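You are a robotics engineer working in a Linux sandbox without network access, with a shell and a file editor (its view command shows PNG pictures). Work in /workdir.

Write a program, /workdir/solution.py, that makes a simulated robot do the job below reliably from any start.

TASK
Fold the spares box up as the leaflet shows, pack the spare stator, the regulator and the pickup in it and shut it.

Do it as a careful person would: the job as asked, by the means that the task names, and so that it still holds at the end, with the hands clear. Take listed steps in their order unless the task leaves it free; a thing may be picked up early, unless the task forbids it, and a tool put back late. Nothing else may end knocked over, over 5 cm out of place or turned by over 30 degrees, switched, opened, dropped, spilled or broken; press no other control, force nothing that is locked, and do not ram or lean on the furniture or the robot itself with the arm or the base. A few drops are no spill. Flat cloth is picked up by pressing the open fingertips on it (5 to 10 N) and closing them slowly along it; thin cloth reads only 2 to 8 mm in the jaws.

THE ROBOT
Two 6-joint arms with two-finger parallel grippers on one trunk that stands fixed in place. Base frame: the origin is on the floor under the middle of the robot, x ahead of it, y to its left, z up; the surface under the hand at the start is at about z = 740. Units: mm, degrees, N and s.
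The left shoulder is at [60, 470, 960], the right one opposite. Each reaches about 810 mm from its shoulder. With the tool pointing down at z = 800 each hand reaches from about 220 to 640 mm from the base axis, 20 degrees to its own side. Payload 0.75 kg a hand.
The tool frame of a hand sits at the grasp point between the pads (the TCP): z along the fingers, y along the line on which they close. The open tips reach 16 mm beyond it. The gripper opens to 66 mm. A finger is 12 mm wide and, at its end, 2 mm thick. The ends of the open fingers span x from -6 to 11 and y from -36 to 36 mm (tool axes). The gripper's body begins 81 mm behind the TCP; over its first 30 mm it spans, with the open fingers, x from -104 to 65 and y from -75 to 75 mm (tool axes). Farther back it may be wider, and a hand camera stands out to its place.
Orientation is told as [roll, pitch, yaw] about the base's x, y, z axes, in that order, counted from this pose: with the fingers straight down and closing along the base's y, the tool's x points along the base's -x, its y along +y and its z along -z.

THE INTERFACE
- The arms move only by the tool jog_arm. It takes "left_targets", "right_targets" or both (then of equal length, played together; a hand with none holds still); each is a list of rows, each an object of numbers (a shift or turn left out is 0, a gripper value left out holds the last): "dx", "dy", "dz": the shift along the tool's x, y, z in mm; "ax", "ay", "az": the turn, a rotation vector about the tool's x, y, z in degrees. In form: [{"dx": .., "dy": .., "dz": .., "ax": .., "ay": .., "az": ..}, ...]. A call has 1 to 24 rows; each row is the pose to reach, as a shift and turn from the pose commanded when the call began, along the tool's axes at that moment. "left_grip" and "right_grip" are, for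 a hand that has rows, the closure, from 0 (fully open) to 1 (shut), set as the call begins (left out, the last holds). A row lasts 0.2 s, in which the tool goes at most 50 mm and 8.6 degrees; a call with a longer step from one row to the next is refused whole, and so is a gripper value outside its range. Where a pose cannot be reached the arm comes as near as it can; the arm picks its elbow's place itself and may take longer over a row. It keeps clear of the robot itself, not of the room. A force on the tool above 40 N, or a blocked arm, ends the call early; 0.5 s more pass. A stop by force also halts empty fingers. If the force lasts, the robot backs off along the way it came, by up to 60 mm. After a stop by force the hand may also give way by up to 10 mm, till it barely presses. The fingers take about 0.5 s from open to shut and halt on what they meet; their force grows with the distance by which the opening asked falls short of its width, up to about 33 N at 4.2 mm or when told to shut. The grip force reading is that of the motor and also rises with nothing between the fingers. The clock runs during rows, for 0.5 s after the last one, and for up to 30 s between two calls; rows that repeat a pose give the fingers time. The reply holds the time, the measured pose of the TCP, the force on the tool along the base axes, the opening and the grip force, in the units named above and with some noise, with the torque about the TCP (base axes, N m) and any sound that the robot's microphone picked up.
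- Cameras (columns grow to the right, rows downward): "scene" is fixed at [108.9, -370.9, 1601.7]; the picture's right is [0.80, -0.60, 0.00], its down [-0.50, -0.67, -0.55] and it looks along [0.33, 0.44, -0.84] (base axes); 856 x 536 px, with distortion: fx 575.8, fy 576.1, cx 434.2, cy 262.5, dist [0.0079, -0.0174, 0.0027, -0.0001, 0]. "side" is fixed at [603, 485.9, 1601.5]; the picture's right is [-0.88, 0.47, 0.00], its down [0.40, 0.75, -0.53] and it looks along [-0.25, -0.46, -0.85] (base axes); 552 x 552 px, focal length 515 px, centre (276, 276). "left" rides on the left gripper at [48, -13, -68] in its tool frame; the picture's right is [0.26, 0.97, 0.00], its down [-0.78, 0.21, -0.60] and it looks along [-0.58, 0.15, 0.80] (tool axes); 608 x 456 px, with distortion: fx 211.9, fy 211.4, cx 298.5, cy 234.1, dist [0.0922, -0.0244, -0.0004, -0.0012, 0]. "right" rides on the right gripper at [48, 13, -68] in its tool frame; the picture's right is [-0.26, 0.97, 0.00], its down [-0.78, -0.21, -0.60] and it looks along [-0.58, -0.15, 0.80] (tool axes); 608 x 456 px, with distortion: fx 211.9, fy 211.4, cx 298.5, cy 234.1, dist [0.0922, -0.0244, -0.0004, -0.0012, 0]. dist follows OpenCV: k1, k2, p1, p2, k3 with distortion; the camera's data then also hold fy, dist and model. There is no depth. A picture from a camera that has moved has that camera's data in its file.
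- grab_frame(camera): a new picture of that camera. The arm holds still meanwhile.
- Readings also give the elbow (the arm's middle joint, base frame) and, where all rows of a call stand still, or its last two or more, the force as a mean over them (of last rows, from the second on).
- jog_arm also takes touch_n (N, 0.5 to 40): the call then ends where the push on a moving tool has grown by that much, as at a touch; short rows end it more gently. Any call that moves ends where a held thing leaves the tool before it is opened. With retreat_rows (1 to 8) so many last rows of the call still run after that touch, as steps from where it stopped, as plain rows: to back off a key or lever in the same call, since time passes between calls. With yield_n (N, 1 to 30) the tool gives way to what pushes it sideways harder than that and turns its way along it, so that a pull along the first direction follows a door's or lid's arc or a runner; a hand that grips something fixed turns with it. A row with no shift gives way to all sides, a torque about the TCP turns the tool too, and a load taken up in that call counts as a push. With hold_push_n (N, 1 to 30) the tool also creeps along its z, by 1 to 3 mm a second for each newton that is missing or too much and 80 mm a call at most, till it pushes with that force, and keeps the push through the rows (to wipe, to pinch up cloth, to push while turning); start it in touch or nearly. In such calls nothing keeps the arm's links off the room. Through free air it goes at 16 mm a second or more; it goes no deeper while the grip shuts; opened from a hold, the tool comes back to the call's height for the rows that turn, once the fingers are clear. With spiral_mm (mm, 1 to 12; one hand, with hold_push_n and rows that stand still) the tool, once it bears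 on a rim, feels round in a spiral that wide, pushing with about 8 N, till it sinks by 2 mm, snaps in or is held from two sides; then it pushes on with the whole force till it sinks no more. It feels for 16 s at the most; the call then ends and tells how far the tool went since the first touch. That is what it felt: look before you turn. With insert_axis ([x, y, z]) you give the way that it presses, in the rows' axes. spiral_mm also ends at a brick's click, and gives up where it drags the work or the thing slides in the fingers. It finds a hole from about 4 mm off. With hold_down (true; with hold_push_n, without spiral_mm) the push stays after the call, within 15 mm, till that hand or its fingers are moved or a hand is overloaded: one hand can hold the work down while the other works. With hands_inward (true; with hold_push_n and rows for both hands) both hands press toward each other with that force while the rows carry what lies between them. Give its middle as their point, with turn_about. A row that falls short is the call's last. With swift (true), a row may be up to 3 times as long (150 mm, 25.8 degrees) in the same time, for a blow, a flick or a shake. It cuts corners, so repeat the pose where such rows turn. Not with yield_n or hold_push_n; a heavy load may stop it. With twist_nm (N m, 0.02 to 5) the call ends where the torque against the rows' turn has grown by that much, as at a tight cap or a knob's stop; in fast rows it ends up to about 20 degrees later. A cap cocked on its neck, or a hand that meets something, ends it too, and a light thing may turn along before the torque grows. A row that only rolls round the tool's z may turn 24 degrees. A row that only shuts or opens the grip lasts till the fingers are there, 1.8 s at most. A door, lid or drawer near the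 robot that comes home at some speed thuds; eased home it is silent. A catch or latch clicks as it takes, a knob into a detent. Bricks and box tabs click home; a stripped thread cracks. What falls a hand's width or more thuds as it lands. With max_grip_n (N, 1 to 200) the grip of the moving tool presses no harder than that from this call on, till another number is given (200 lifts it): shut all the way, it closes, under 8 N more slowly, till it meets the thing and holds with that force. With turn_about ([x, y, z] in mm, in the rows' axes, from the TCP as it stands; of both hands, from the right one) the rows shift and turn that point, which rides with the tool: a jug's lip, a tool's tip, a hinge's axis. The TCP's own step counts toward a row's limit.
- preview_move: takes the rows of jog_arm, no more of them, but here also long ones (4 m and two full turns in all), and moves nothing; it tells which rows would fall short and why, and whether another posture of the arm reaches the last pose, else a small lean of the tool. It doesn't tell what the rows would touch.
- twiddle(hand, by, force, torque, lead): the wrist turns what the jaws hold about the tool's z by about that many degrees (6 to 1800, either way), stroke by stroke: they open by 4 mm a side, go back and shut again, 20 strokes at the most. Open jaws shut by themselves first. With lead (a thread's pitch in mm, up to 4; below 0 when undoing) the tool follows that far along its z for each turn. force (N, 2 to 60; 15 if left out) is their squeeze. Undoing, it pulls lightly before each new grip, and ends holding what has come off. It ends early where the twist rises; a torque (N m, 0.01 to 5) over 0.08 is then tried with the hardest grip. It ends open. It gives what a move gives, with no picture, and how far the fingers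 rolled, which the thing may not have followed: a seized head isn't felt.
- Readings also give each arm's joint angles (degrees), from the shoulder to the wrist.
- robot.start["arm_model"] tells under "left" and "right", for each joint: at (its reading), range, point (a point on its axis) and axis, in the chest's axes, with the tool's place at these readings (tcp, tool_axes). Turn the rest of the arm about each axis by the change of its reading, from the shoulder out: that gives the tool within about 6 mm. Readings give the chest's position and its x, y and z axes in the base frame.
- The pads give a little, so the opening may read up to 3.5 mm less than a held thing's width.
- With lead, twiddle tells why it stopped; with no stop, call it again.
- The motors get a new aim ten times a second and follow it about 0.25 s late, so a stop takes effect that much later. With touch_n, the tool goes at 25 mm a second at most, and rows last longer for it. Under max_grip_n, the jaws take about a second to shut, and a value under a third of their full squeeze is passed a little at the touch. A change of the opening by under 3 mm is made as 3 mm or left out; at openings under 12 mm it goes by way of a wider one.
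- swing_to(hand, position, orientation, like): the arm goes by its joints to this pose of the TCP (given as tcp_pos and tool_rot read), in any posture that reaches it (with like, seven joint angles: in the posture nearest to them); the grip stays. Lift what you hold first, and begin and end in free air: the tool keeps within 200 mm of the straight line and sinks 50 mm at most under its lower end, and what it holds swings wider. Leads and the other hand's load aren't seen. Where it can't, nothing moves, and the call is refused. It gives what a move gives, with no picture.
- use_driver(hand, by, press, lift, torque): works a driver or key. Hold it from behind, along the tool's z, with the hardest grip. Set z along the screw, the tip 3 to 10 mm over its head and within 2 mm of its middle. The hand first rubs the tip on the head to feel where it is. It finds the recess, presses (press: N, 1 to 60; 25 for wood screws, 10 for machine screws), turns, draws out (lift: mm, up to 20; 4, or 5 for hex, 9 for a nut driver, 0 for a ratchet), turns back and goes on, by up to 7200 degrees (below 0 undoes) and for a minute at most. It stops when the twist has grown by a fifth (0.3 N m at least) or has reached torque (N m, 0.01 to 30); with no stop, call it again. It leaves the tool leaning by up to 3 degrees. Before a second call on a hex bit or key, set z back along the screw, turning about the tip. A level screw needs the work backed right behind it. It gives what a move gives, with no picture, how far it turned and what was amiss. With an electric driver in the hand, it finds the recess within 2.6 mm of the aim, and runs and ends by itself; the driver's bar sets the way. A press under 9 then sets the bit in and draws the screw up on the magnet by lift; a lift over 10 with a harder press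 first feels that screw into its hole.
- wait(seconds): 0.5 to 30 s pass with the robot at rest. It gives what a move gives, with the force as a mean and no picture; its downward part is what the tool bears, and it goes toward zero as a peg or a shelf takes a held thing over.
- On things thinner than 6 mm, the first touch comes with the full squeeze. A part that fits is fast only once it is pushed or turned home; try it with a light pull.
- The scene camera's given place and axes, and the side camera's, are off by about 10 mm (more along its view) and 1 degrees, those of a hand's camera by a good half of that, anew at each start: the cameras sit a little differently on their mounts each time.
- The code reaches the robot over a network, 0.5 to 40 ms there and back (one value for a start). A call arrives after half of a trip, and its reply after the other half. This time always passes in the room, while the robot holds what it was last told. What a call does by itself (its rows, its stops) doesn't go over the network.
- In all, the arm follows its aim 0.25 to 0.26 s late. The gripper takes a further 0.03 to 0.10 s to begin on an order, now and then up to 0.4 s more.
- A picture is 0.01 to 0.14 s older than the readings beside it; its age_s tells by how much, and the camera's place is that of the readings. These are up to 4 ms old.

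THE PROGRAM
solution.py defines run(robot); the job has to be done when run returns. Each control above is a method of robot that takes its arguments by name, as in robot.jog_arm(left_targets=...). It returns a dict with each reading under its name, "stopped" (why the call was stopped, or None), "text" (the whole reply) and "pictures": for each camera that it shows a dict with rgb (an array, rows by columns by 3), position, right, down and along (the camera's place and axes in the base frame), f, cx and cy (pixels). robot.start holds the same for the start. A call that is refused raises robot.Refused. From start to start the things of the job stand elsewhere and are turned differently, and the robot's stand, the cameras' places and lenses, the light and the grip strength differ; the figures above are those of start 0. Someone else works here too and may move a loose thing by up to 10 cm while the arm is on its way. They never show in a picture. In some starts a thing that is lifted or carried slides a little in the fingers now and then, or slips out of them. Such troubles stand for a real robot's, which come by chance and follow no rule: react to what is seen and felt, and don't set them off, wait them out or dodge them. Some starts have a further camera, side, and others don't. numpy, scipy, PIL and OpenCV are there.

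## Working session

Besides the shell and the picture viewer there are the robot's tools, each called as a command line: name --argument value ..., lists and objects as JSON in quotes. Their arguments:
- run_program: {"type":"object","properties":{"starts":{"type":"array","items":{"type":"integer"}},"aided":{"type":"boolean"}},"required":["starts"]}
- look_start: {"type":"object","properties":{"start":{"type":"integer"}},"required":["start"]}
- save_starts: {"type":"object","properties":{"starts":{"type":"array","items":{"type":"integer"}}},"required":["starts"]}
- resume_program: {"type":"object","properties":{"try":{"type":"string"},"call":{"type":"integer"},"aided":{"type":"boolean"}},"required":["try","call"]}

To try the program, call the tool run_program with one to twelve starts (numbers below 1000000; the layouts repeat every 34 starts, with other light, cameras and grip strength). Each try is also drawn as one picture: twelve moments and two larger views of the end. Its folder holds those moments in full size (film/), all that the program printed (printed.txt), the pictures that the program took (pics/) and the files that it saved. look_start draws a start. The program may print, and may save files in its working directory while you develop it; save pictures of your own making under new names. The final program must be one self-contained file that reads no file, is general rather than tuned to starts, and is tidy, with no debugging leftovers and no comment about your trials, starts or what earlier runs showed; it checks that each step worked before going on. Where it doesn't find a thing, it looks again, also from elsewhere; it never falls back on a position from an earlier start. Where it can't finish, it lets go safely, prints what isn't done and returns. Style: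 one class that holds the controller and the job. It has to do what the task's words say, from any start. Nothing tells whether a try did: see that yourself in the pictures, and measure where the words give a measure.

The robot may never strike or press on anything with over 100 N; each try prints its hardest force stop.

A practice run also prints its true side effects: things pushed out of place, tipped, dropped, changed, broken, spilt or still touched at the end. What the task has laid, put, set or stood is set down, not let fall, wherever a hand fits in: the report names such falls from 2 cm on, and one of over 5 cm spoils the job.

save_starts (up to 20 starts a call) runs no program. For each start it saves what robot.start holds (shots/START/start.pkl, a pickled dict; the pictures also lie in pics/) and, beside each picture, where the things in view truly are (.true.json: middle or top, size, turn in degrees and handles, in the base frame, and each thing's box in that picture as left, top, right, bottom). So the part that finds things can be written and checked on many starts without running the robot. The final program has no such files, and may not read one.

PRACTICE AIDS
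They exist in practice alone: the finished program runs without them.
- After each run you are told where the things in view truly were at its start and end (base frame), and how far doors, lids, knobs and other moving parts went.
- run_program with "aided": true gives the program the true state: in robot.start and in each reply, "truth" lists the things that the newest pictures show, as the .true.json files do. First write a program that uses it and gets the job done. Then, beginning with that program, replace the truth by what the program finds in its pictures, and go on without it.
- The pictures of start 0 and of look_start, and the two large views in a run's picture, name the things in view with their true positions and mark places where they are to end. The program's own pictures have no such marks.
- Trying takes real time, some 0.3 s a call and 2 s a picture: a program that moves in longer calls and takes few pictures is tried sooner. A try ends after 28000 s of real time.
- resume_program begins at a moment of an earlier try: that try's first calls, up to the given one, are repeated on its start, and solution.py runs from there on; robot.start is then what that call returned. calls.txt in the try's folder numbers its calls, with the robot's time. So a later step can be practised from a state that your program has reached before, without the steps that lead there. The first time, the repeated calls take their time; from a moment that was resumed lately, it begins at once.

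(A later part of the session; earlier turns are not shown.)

View /workdir/sheet0.png

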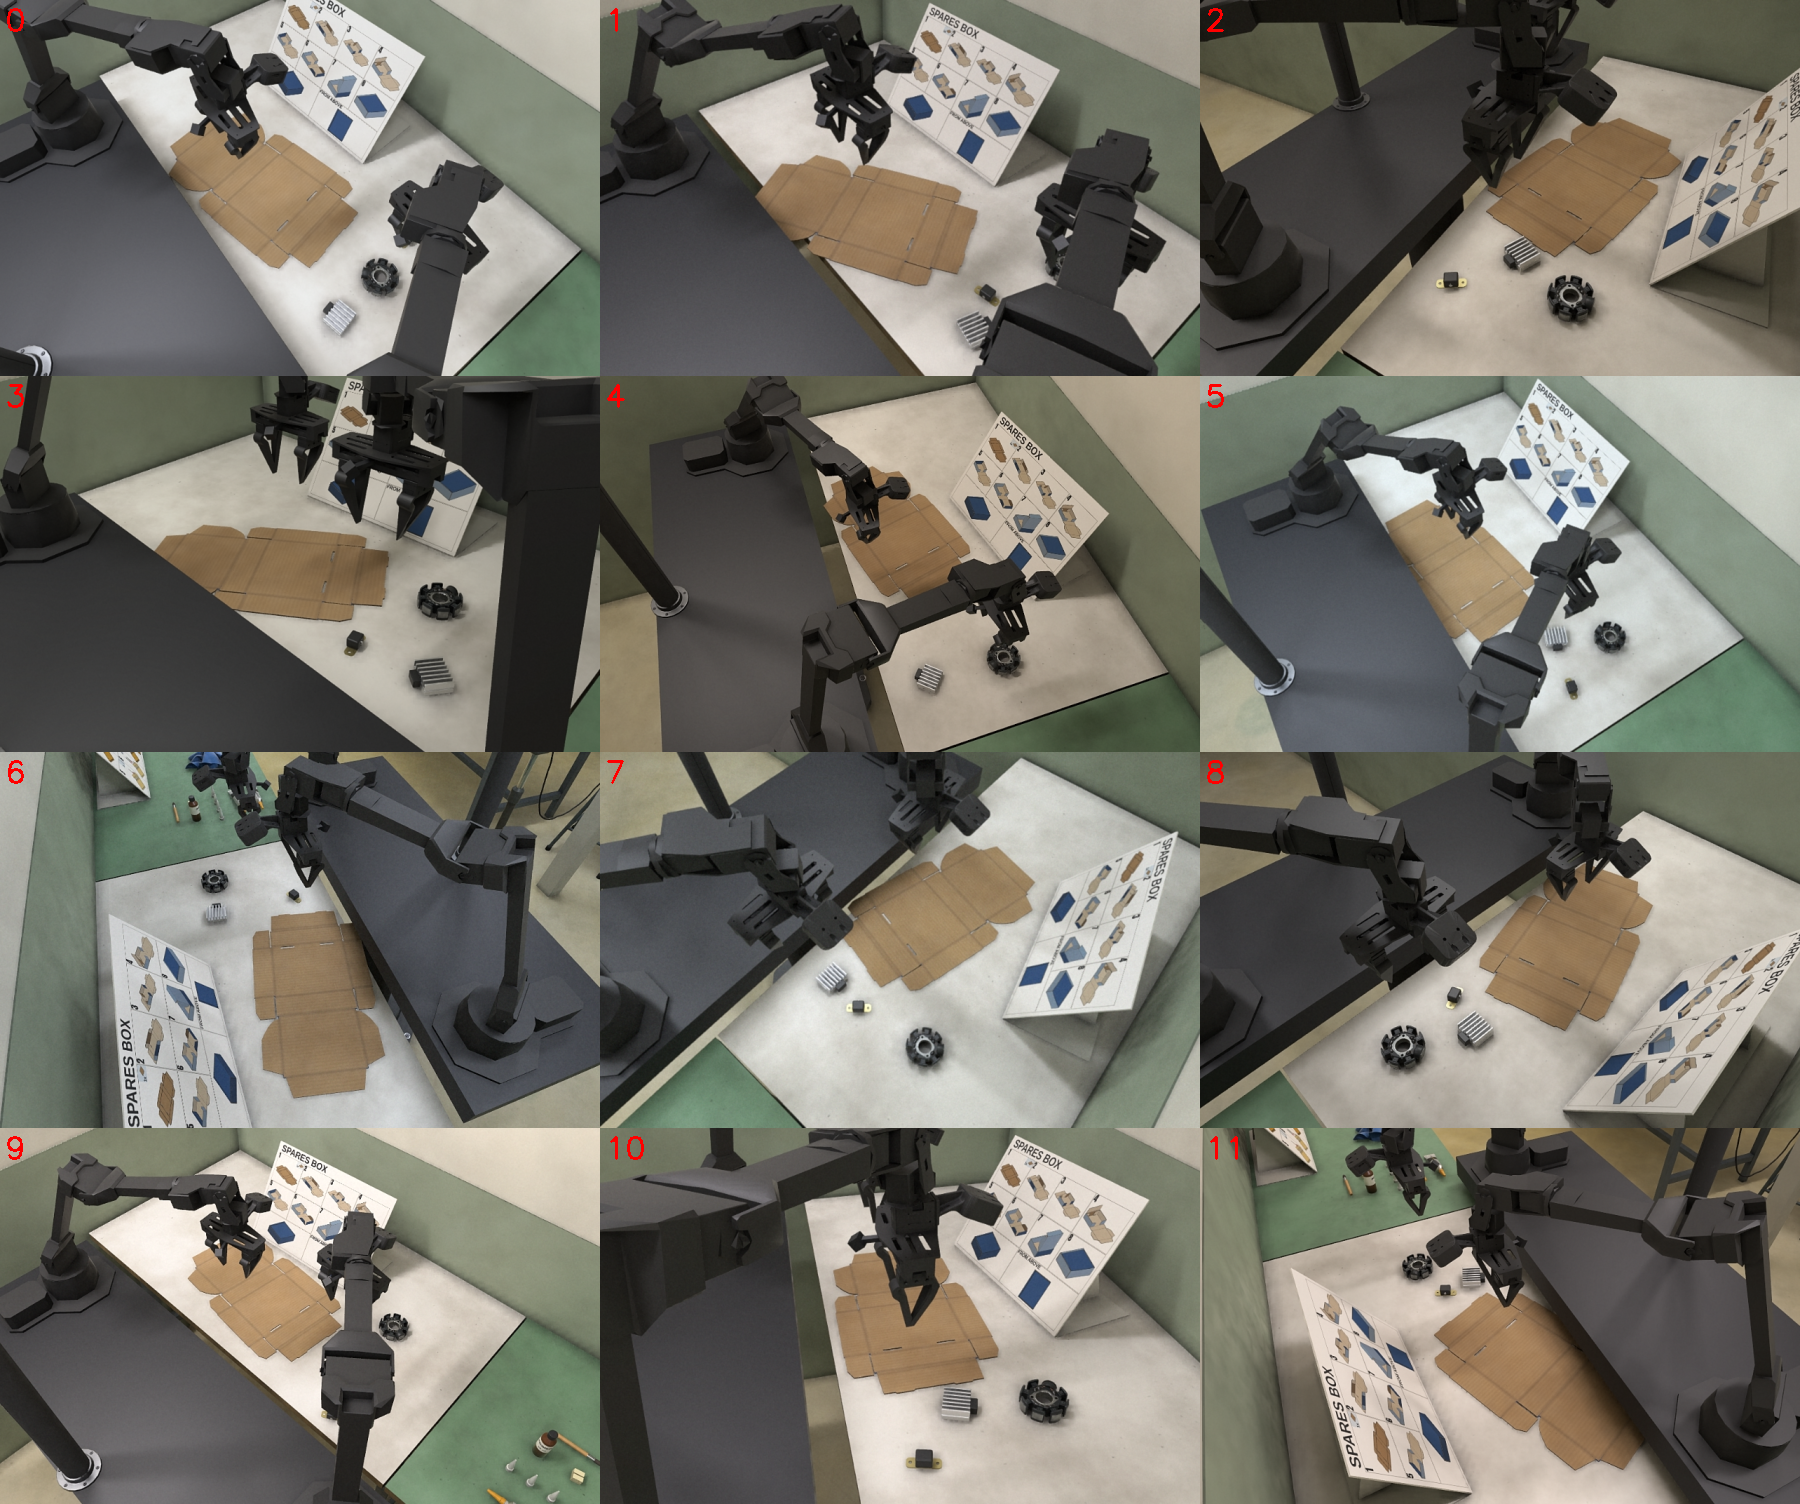

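View /workdir/sheet12.png

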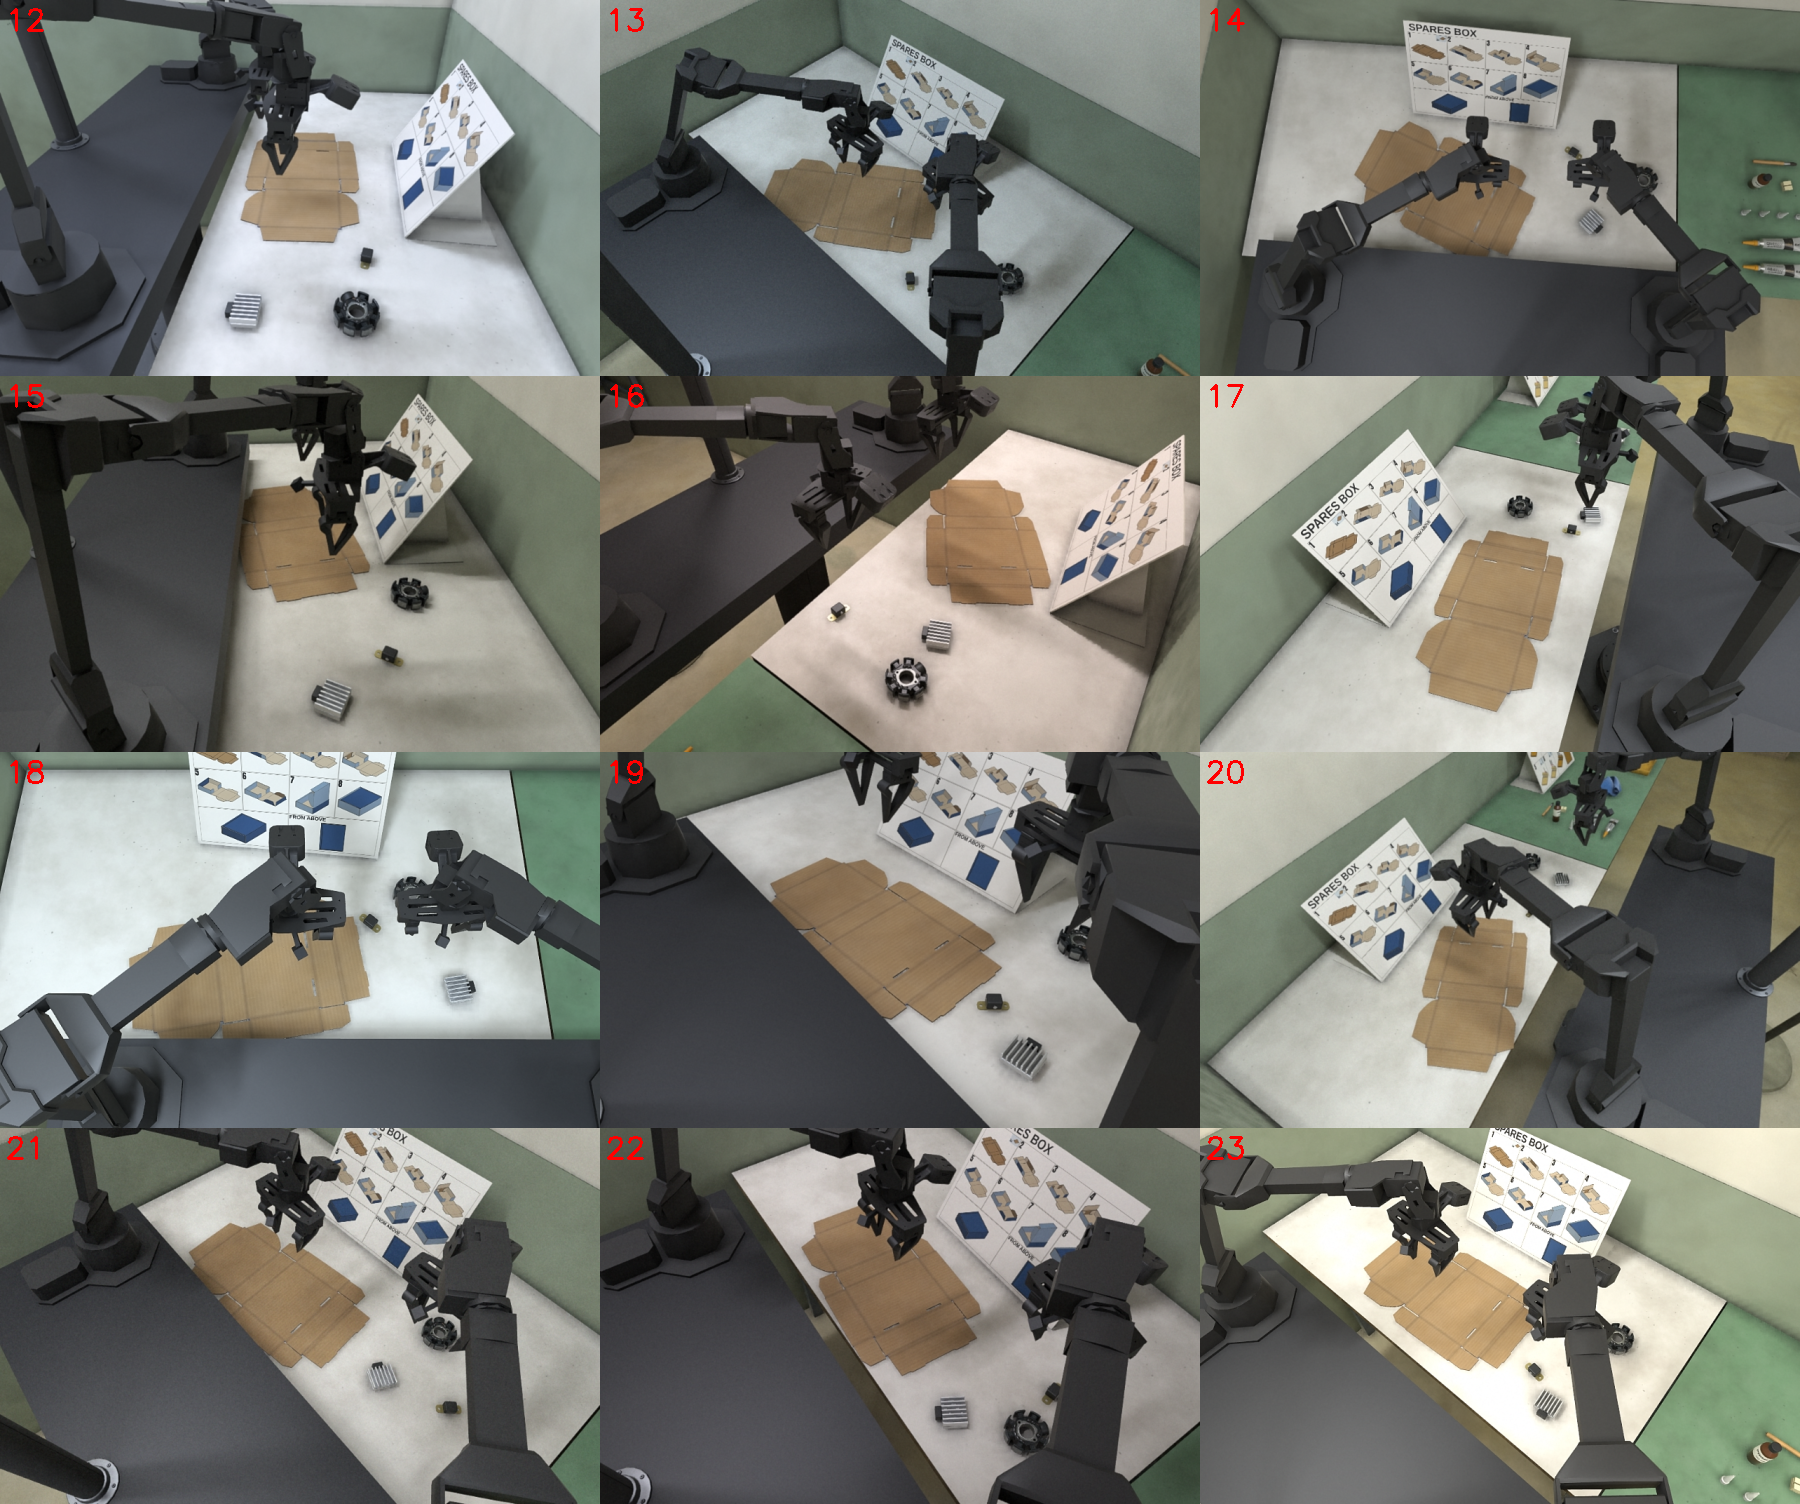

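View /workdir/sheet24.png

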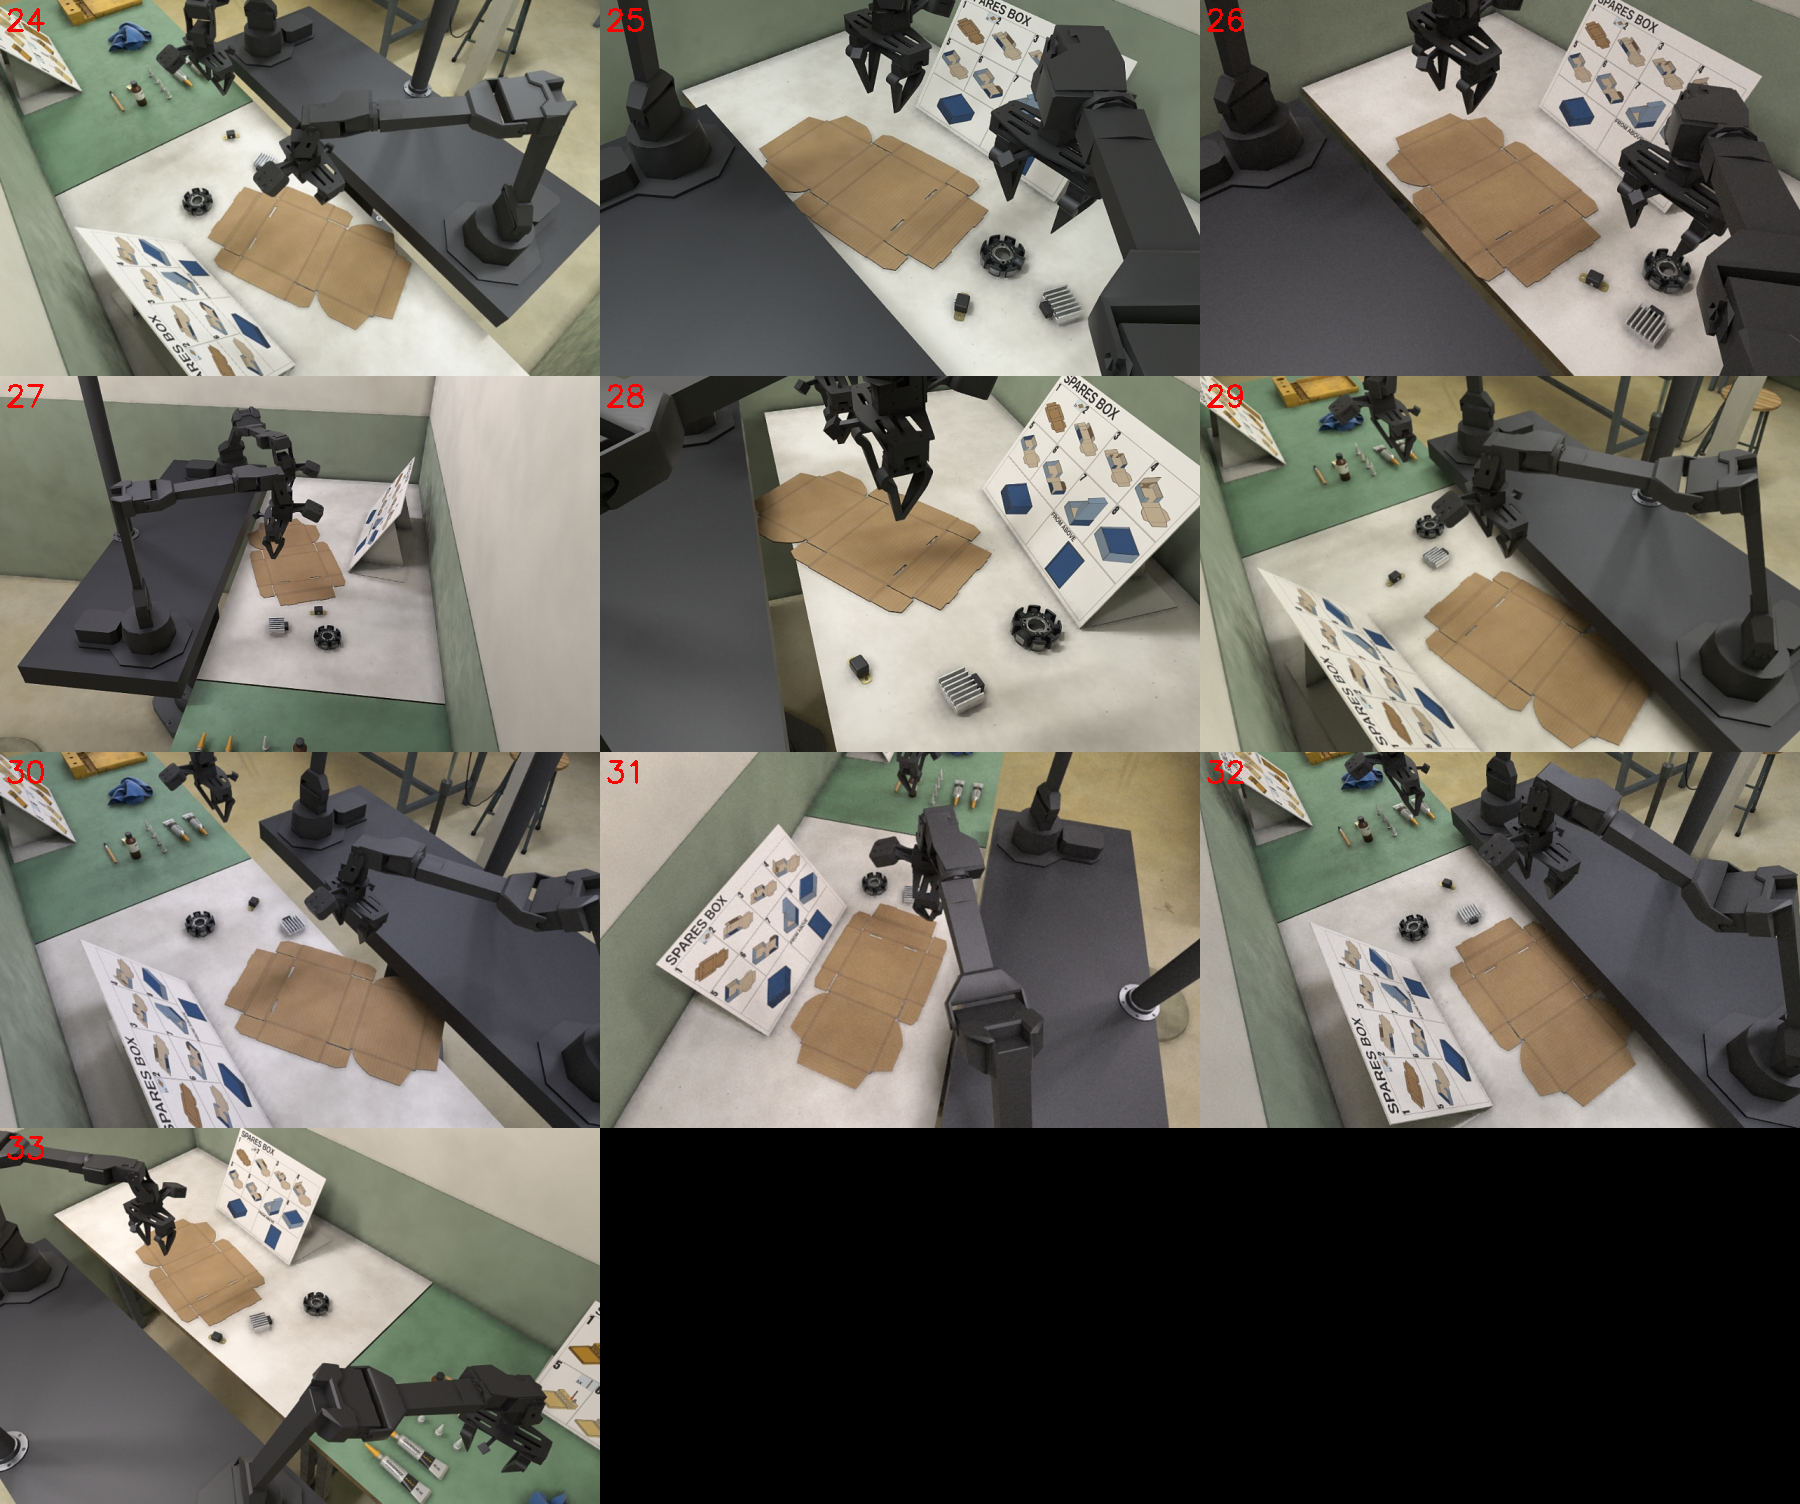

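```bash
cd /workdir && cat > t1.py <<'E'
import pickle,json,numpy as np,cv2,glob
for i in (28,25,10):
    s=pickle.load(open(f'shots/{i}/start.pkl','rb'))
im=pickle.load(open('shots/28/start.pkl','rb'))['pictures']['scene']['rgb'][:,:,::-1]
src=np.float32([[672,-25],[905,185],[690,360],[545,162]]); dst=np.float32([[0,0],[1400,0],[1400,1050],[0,1050]])
cv2.imwrite('leaf.png',cv2.warpPerspective(im,cv2.getPerspectiveTransform(src,dst),(1400,1050),flags=cv2.INTER_CUBIC))
# geometry in box frame
from collections import defaultdict
D=defaultdict(list)
for i in range(34):
    T={}
    for f in glob.glob(f'shots/{i}/pics/*.true.json'):
        for t in json.load(open(f))['things']: T[t['name']]=t
    b=T['spares box']; c=np.array(b['centre'])
    P=[(np.array(T[n]['centre'])) for n in ('spares box lid','spares box front wall') if n in T]
    a=np.radians(b['yaw'])
    if len(P)==2: d=P[0]-P[1]; a=np.arctan2(d[1],d[0])-np.pi/2
    R=np.array([[np.cos(a),np.sin(a),0],[-np.sin(a),np.cos(a),0],[0,0,1]])
    for n,t in T.items():
        if 'pivot' in t:
            D[n].append(np.r_[R@(np.array(t['centre'])-c),R@(np.array(t['pivot'])-c),R@np.array(t['axis']),R@(np.array(t['handles'][0])-c) if 'handles' in t else [0,0,0],t['shut_open']])
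np.set_printoptions(precision=1,suppress=True,linewidth=200)
for n in sorted(D): print(n.ljust(32),len(D[n]),np.mean(D[n],0))
E
python3 t1.py
```

```text
spares box back wall             33 [ -0.1 102.3   0.    0.   76.8   0.    1.   -0.    0.    0.    0.    0.   90.    0. ]
spares box front wall            33 [  -0.1 -102.2    0.     0.1  -76.6    0.    -1.     0.     0.     0.     0.     0.    90.     0. ]
spares box inner wall            28 [  -0.1 -159.5    0.     0.1 -134.4    0.    -1.     0.     0.     0.1 -176.6    0.    90.     0. ]
spares box left back ear         33 [-122.   101.8    0.  -122.7   73.2    0.     1.    -0.     0.  -111.8  123.7    0.    90.     0. ]
spares box left front ear        33 [-122.  -102.4    0.  -122.7  -73.1    0.    -1.     0.     0.  -111.8 -125.2    0.    90.     0. ]
spares box left lid wing         17 [-111.6  202.4    0.   -91.9  199.2    0.     0.     1.     0.  -127.   214.3    0.    90.     0. ]
spares box left side             34 [-122.2    0.1    0.   -96.5    0.1    0.     0.     1.     0.     0.     0.     0.    90.     0. ]
spares box lid                   27 [ -0.  199.3   0.    0.1 127.7   0.    1.   -0.    0.    0.    0.    0.   90.    0. ]
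spares box lid flap              1 [ -0.3 292.2   0.    0.  271.1   0.    1.   -0.    0.    0.2 306.2   0.   90.    0. ]
spares box right back ear        26 [122.  101.9   0.  122.7  73.3   0.    1.   -0.    0.  117.8 123.7   0.   90.    0. ]
spares box right front ear       25 [ 122.  -102.5    0.   122.7  -73.1    0.    -1.     0.     0.   117.7 -125.1    0.    90.     0. ]
spares box right lid wing        5 [111.4 202.3   0.   91.6 199.9   0.   -0.   -1.    0.  126.8 214.7   0.   90.    0. ]
spares box right side            32 [122.2   0.1   0.   96.5   0.    0.   -0.   -1.    0.    0.    0.    0.   90.    0. ]
spares box wall top              33 [   0.1 -131.1    0.     0.1 -127.5    0.    -1.     0.     0.     0.     0.     0.    90.     0. ]
```

View /workdir/leaf.png

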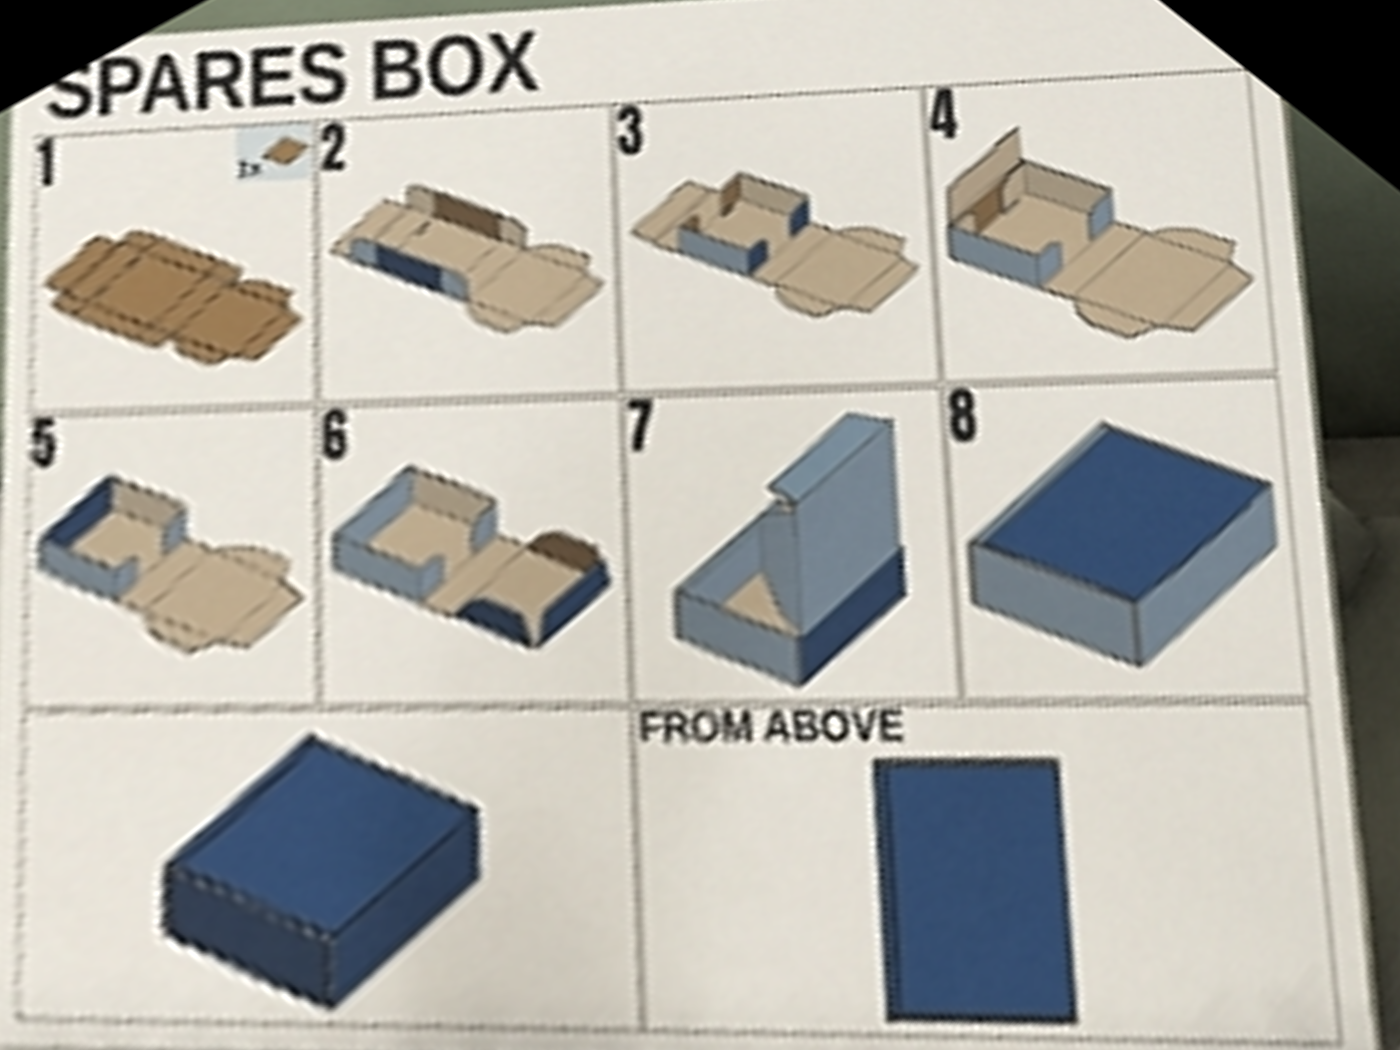

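```bash
cd /workdir && cat > solution.py <<'E'
import numpy as np, time, os, pickle
from scipy.spatial.transform import Rotation as Rot
R0=np.diag([-1.,1,-1])
def RPY(r,p,y): return Rot.from_euler('xyz',[r,p,y],degrees=True).as_matrix()@R0
def run(robot):
    print(os.getcwd(), os.listdir('.'))
    s=robot.start
    print([k for k in s])
    cmd={h:(np.array(s[h+'_tcp_pos']),RPY(*s[h+'_tool_rot'])) for h in ('left','right')}
    def go(h,p,R,step=30,hold=0,**kw):
        p0,Rc=cmd[h]; p=np.array(p,float)
        d=Rc.T@(p-p0); w=Rot.from_matrix(Rc.T@R).as_rotvec(degrees=True)
        n=int(max(1,np.ceil(np.linalg.norm(d)/step),np.ceil(np.linalg.norm(w)/8)))
        rows=[dict(zip(('dx','dy','dz','ax','ay','az'),map(float,np.r_[d,w]*min(1,(i+1)/n)))) for i in range(n+hold)]
        r=robot.jog_arm(**{h+'_targets':rows},**kw)
        cmd[h]=(p,R)
        print('GO',h,p,'->',r[h+'_tcp_pos'],r[h+'_tool_rot'],r[h+'_contact_force'],r['stopped'],list(r['pictures']),r['time_s'])
        return r
    r=go('left',[330,80,920],RPY(0,0,0))
    print(r['text']); print([k for k in r])
    r=robot.grab_frame(camera='left'); print(r['text']); print([k for k in r])
    r=robot.wait(seconds=1); print(r['text'])
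    for p,o in (([370,80,880],(0,25,0)),([380,-20,850],(0,25,0)),([350,230,860],(0,25,0)),([400,80,950],(0,-50,0))):
        go('left',p,RPY(*o),hold=2)
        robot.grab_frame(camera='left')
    go('left',[350,100,900],RPY(0,0,0),left_grip=1.0,hold=2)
    robot.grab_frame(camera='left');robot.grab_frame(camera='scene');robot.grab_frame(camera='side')
    go('left',[350,100,900],RPY(0,0,90),hold=2)
    robot.grab_frame(camera='scene');robot.grab_frame(camera='side')
    go('left',[350,100,800],RPY(0,0,0),hold=2)
    r=go('left',[350,100,740],RPY(0,0,0),touch_n=4,step=5); print(r['text'])
    r=robot.grab_frame(camera='left');robot.grab_frame(camera='scene');robot.grab_frame(camera='side')
    r=robot.jog_arm(left_targets=[{'dz':0},{'dz':0}]); print(r['text'])
    r=robot.jog_arm(left_targets=[{'dz':-30},{'dz':-30}]); print(r['text'])
    r=robot.preview_move(left_targets=[{'dx':-600}]); print(r)
E
```

```text
(no output)
```

run_program --starts '[0]' --aided true

```text
start 0: the program ran to its end; ended at 27 s after 26 calls; force stops 0; side effects: none; picture: runs/003_start0/film.png
truly, at the start (base frame, mm): spares box middle [370.0, 78.0, 741.0], turned 12.0 degrees; spare stator middle [426.0, -232.0, 753.0], turned 127.0 degrees; spares box inside top [370.0, 80.0, 743.0], turned 12.0 degrees; regulator middle [302.0, -238.0, 751.0], turned -168.0 degrees; pickup middle [546.0, -205.0, 750.0], turned -178.0 degrees; spares box left side middle [251.0, 53.0, 741.0], turned to 0.0 degrees (shut 90.0, open 0.0); spares box left back ear middle [230.0, 152.0, 741.0], turned to 0.0 degrees (shut 90.0, open 0.0); spares box inner wall middle [404.0, -78.0, 741.0], turned to -0.0 degrees (shut 90.0, open 0.0); spares box left front ear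 middle [273.0, -47.0, 741.0], turned to -0.0 degrees (shut 90.0, open 0.0); spares box back wall middle [349.0, 178.0, 741.0], turned to -0.0 degrees (shut 90.0, open 0.0); spares box front wall middle [392.0, -22.0, 741.0], turned to -0.0 degrees (shut 90.0, open 0.0); spares box wall top middle [398.0, -50.0, 741.0], turned to -0.0 degrees (shut 90.0, open 0.0); spares box left lid wing middle [219.0, 253.0, 741.0], turned to 0.0 degrees (shut 90.0, open 0.0); spares box right side middle [490.0, 104.0, 741.0], turned to 0.0 degrees (shut 90.0, open 0.0); spares box lid middle [329.0, 273.0, 741.0], turned to 0.0 degrees (shut 90.0, open 0.0); spares box right back ear middle [468.0, 204.0, 741.0], turned to 0.0 degrees (shut 90.0, open 0.0)
truly, at the end (base frame, mm): spares box middle [370.0, 78.0, 741.0], turned 12.0 degrees; spare stator middle [426.0, -232.0, 753.0], turned 127.0 degrees; spares box inside top [370.0, 80.0, 743.0], turned 12.0 degrees; regulator middle [302.0, -238.0, 751.0], turned -168.0 degrees; pickup middle [546.0, -205.0, 750.0], turned -178.0 degrees; spares box back wall middle [349.0, 178.0, 742.0], turned to 0.0 degrees (shut 90.0, open 0.0); spares box left back ear middle [230.0, 152.0, 742.0], turned to 0.0 degrees (shut 90.0, open 0.0); spares box left side middle [251.0, 53.0, 742.0], turned to 0.0 degrees (shut 90.0, open 0.0); spares box lid middle [329.0, 273.0, 742.0], turned to -0.0 degrees (shut 90.0, open 0.0); spares box right back ear middle [468.0, 204.0, 742.0], turned to 0.0 degrees (shut 90.0, open 0.0); spares box right side middle [490.0, 104.0, 742.0], turned to 0.0 degrees (shut 90.0, open 0.0); spares box left lid wing middle [219.0, 253.0, 742.0], turned to 0.0 degrees (shut 90.0, open 0.0); spares box front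 wall middle [392.0, -22.0, 742.0], turned to 0.0 degrees (shut 90.0, open 0.0); spares box right lid wing middle [437.0, 300.0, 742.0], turned to -0.0 degrees (shut 90.0, open 0.0); spares box wall top middle [398.0, -50.0, 742.0], turned to -0.0 degrees (shut 90.0, open 0.0); spares box left front ear middle [273.0, -47.0, 742.0], turned to -0.0 degrees (shut 90.0, open 0.0)
truly, parts that move: spares box left side turns from 90 (shut) to 0 (open) degrees: 0 at the start, 0 to 0 on the way, 0 at the end; spares box left back ear turns from 90 (shut) to 0 (open) degrees: 0 at the start, 0 to 0 on the way, 0 at the end; spares box inner wall turns from 90 (shut) to 0 (open) degrees: -0 at the start, -0 to -0 on the way, -0 at the end; spares box left front ear turns from 90 (shut) to 0 (open) degrees: -0 at the start, -0 to -0 on the way, -0 at the end; spares box back wall turns from 90 (shut) to 0 (open) degrees: -0 at the start, -0 to -0 on the way, 0 at the end; spares box front wall turns from 90 (shut) to 0 (open) degrees: -0 at the start, -0 to -0 on the way, 0 at the end; spares box wall top turns from 90 (shut) to 0 (open) degrees: -0 at the start, -0 to -0 on the way, -0 at the end; spares box left lid wing turns from 90 (shut) to 0 (open) degrees: 0 at the start, 0 to 0 on the way, 0 at the end
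e': 'regulator', 'centre': [302.0, -238.0, 751.0], 'size': [56.0, 58.0, 22.0], 'yaw': -168.0, 'tilt': 0, 'foot_top_z': [740.0, 761.0]}, {'name': 'pickup', 'centre': [546.0, -205.0, 750.0], 'size': [54.0, 22.0, 21.0], 'yaw': -178.0, 'tilt': 0, 'foot_top_z': [740.0, 761.0]}, {'name': 'spares box back wall', 'centre': [349.0, 178.0, 742.0], 'moves': 'turns', 'axis': [0.98, 0.21, 0.0], 'pivot': [354.0, 153.0, 741.0], 'now': 0.0, 'shut_open': [90.0, 0.0]}, {'name': 'spares box left back ear', 'centre': [230.0, 152.0, 742.0], 'handles': [[235.0, 176.0, 742.0]], 'moves': 'turns', 'axis': [0.98, 0.21, 0.0], 'pivot': [235.0, 124.0, 742.0], 'now': 0.0, 'shut_open': [90.0, 0.0]}, {'name': 'spares box left side', 'centre': [251.0, 53.0, 742.0], 'moves': 'turns', 'axis': [-0.21, 0.98, 0.0], 'pivot': [276.0, 58.0, 741.0], 'now': 0.0, 'shut_open': [90.0, 0.0]}, {'name': 'spares box lid', 'centre': [329.0, 273.0, 742.0], 'moves': 'turns', 'axis': [0.98, 0.21, 0.0], 'pivot': [344.0, 203.0, 742.0], 'now': -0.0, 'shut_open': [90.0, 0.0]}, {'name': 'spares box right back ear', 'centre': [468.0, 204.0, 742.0], 'handles': [[460.0, 224.0, 742.0]], 'moves': 'turns', 'axis': [0.98, 0.21, 0.0], 'pivot': [475.0, 176.0, 742.0], 'now': 0.0, 'shut_open': [90.0, 0.0]}, {'name': 'spares box right side', 'centre': [490.0, 104.0, 742.0], 'moves': 'turns', 'axis': [0.21, -0.98, 0.0], 'pivot': [465.0, 99.0, 741.0], 'now': 0.0, 'shut_open': [90.0, 0.0]}, {'name': 'spares box left lid wing', 'centre': [219.0, 253.0, 742.0], 'handles': [[201.0, 261.0, 742.0]], 'moves': 'turns', 'axis': [-0.21, 0.98, 0.0], 'pivot': [239.0, 254.0, 742.0], 'now': 0.0, 'shut_open': [90.0, 0.0]}, {'name': 'spares box front wall', 'centre': [392.0, -22.0, 742.0], 'moves': 'turns', 'axis': [-0.98, -0.21, 0.0], 'pivot': [387.0, 4.0,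 741.0], 'now': 0.0, 'shut_open': [90.0, 0.0]}, {'name': 'spares box right lid wing', 'centre': [437.0, 300.0, 742.0], 'handles': [[450.0, 315.0, 742.0]], 'moves': 'turns', 'axis': [0.21, -0.98, 0.0], 'pivot': [418.0, 293.0, 742.0], 'now': -0.0, 'shut_open': [90.0, 0.0]}, {'name': 'spares box wall top', 'centre': [398.0, -50.0, 742.0], 'moves': 'turns', 'axis': [-0.98, -0.21, 0.0], 'pivot': [397.0, -46.0, 742.0], 'now': -0.0, 'shut_open': [90.0, 0.0]}, {'name': 'spares box left front ear', 'centre': [273.0, -47.0, 742.0], 'handles': [[287.0, -67.0, 742.0]], 'moves': 'turns', 'axis': [-0.98, -0.21, 0.0], 'pivot': [266.0, -19.0, 742.0], 'now': -0.0, 'shut_open': [90.0, 0.0]}], 'pictures': {}}
```

```bash
cd /workdir && ls runs/003_start0 runs/003_start0/* && cut -c1-330 runs/003_start0/printed.txt | grep -v -e elbow -e chest -e right_ | head -120; cat runs/003_start0/calls.txt | cut -c1-200
```

```text
runs/003_start0/calls.txt
runs/003_start0/film.png
runs/003_start0/printed.txt
runs/003_start0/solution.py

runs/003_start0:
calls.txt
film
film.png
pics
printed.txt
solution.py

runs/003_start0/film:
00_0s.png
01_6s.png
02_6s.png
03_12s.png
04_14s.png
05_14s.png
06_18s.png
07_18s.png
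08_25s.png
09_25s.png
10_25s.png
11_27s.png

runs/003_start0/pics:
000_left.json
000_left.png
000_right.json
000_right.png
000_scene.json
000_scene.png
000_side.json
000_side.png
002_left.json
002_left.png
005_left.json
005_left.png
008_left.json
008_left.png
010_left.json
010_left.png
013_left.json
013_left.png
015_left.json
015_left.png
016_scene.json
016_scene.png
017_side.json
017_side.png
019_scene.json
019_scene.png
020_side.json
020_side.png
024_left.json
024_left.png
025_scene.json
025_scene.png
026_side.json
026_side.png
/workdir/runs/003_start0 ['.link', 'solution.py', 'printed.txt', 'pics']
GO left [330.  80. 920.] -> [330.5, 76.4, 926.7] [-0.5, -0.3, -0.1] [0.0, -1.1, 1.5] None [] 1.6
time_s: 1.6
left_tcp_pos: [330.5, 76.4, 926.7]
left_tool_rot: [-0.5, -0.3, -0.1]
left_contact_force: [0.0, -1.1, 1.5]
left_torque: [0.04, -0.02, 0.04]
left_width: 66.0
left_grasp_force: 0.1
left_joint angles: [55.5, 26.1, 0.0, 78.7, 0.1, 74.7, 55.3]
left joints allow a turn about the tool's z of: [230.0, -120.0]
taken
['stopped', 'text', 'taken', 'truth', 'pictures']
time_s: 3.1
left_tcp_pos: [330.5, 76.7, 925.9]
left_tool_rot: [-0.4, -0.2, -0.1]
left_contact_force: [-0.6, -0.4, 1.0]
left_mean force: [-0.15, -0.24, 1.18]
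left_torque: [0.04, -0.03, 0.04]
left_width: 66.0
left_grasp_force: 0.2
left_joint angles: [55.4, 26.2, 0.0, 78.8, 0.1, 74.6, 55.3]
GO left [370.  80. 880.] -> [367.8, 79.7, 881.3] [0.1, 24.9, 0.4] [-4.9, 4.7, 0.6] None [] 4.8
GO left [380. -20. 850.] -> [376.0, 23.7, 864.4] [-0.1, 25.1, 0.0] [-0.8, 1.5, 1.0] None [] 6.1
GO left [350. 230. 860.] -> [345.1, 271.8, 870.6] [-0.2, 25.8, 0.0] [3.2, -2.6, -1.0] None [] 9.1
GO left [400.  80. 950.] -> [393.7, 129.2, 963.7] [-0.4, -49.6, 0.5] [-0.6, 4.0, 0.3] None [] 12.0
GO left [350. 100. 900.] -> [342.1, 145.0, 914.7] [-0.5, 0.0, 0.0] [-2.2, 3.6, -0.7] None [] 14.4
GO left [350. 100. 900.] -> [343.0, 144.9, 914.8] [-0.1, 0.4, 89.6] [-1.1, 1.2, 0.3] None [] 17.8
GO left [350. 100. 800.] -> [345.5, 142.1, 818.9] [-0.9, -0.4, 0.2] [-0.1, -0.7, 1.8] None [] 21.2
GO left [350. 100. 740.] -> [346.9, 140.2, 760.3] [-1.0, -0.4, 0.1] [-0.1, 0.4, 3.5] stopped in row 12 (left hand): the force on the tool changed by as much as was asked; the commanded pose now lies on the row's line, as far along as the tool got [] 24.7
time_s: 24.7
left_tcp_pos: [346.9, 140.2, 760.3]
left_tool_rot: [-1.0, -0.4, 0.1]
left_contact_force: [-0.1, 0.4, 3.5]
left_torque: [0.13, 0.08, -0.02]
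left_width: 0.0
left_grasp_force: 25.5
left_joint angles: [48.8, 35.0, 0.0, 99.9, 0.6, 44.1, 48.5]
left joints allow a turn about the tool's z of: [220.0, -120.0]
stopped in row 12 (left hand): the force on the tool changed by as much as was asked; the commanded pose now lies on the row's line, as far along as the tool got
time_s: 25.7
left_tcp_pos: [346.9, 140.1, 760.3]
left_tool_rot: [-1.1, -0.4, 0.1]
left_contact_force: [0.7, -1.8, 2.2]
left_mean force: [0.31, -0.2, 2.85]
left_torque: [-0.01, -0.01, 0.03]
left_width: 0.0
left_grasp_force: 25.2
left_joint angles: [48.8, 35.0, 0.0, 99.9, 0.6, 44.1, 48.5]
left joints allow a turn about the tool's z of: [220.0, -120.0]
time_s: 26.6
left_tcp_pos: [344.3, 143.8, 781.8]
left_tool_rot: [-0.1, 0.2, 0.0]
left_contact_force: [1.3, -1.1, -2.2]
left_torque: [-0.08, -0.01, -0.02]
left_width: 0.0
left_grasp_force: 25.2
left_joint angles: [48.8, 32.1, 0.0, 99.9, 0.4, 48.1, 48.5]
left joints allow a turn about the tool's z of: [220.0, -120.0]
{'stopped': None, 'text': 'left hand would fall short: row 1 (row 1: joint 2 at its end (1 is at the shoulder); short by 380.0 mm and 0.0 degrees; no clear posture reaches the last pose from here)', 'left hand would fall short': 'row 1 (row 1: joint 2 at its end (1 is at the shoulder); short by 380.0 mm and 0.0 degrees; no clear
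1 1.6 s jog_arm
2 1.6 s grab_frame
3 3.1 s wait
4 4.8 s jog_arm
5 4.9 s grab_frame
6 6.1 s jog_arm
7 6.1 s grab_frame
8 9.1 s jog_arm
9 9.1 s grab_frame
10 12.0 s jog_arm
11 12.0 s grab_frame
12 14.4 s jog_arm
13 14.4 s grab_frame
14 14.4 s grab_frame
15 14.5 s grab_frame
16 17.8 s jog_arm
17 17.8 s grab_frame
18 17.9 s grab_frame
19 21.2 s jog_arm
20 24.7 s jog_arm
21 24.7 s grab_frame
22 24.7 s grab_frame
23 24.8 s grab_frame
24 25.7 s jog_arm
25 26.6 s jog_arm
26 26.7 s preview_move
```

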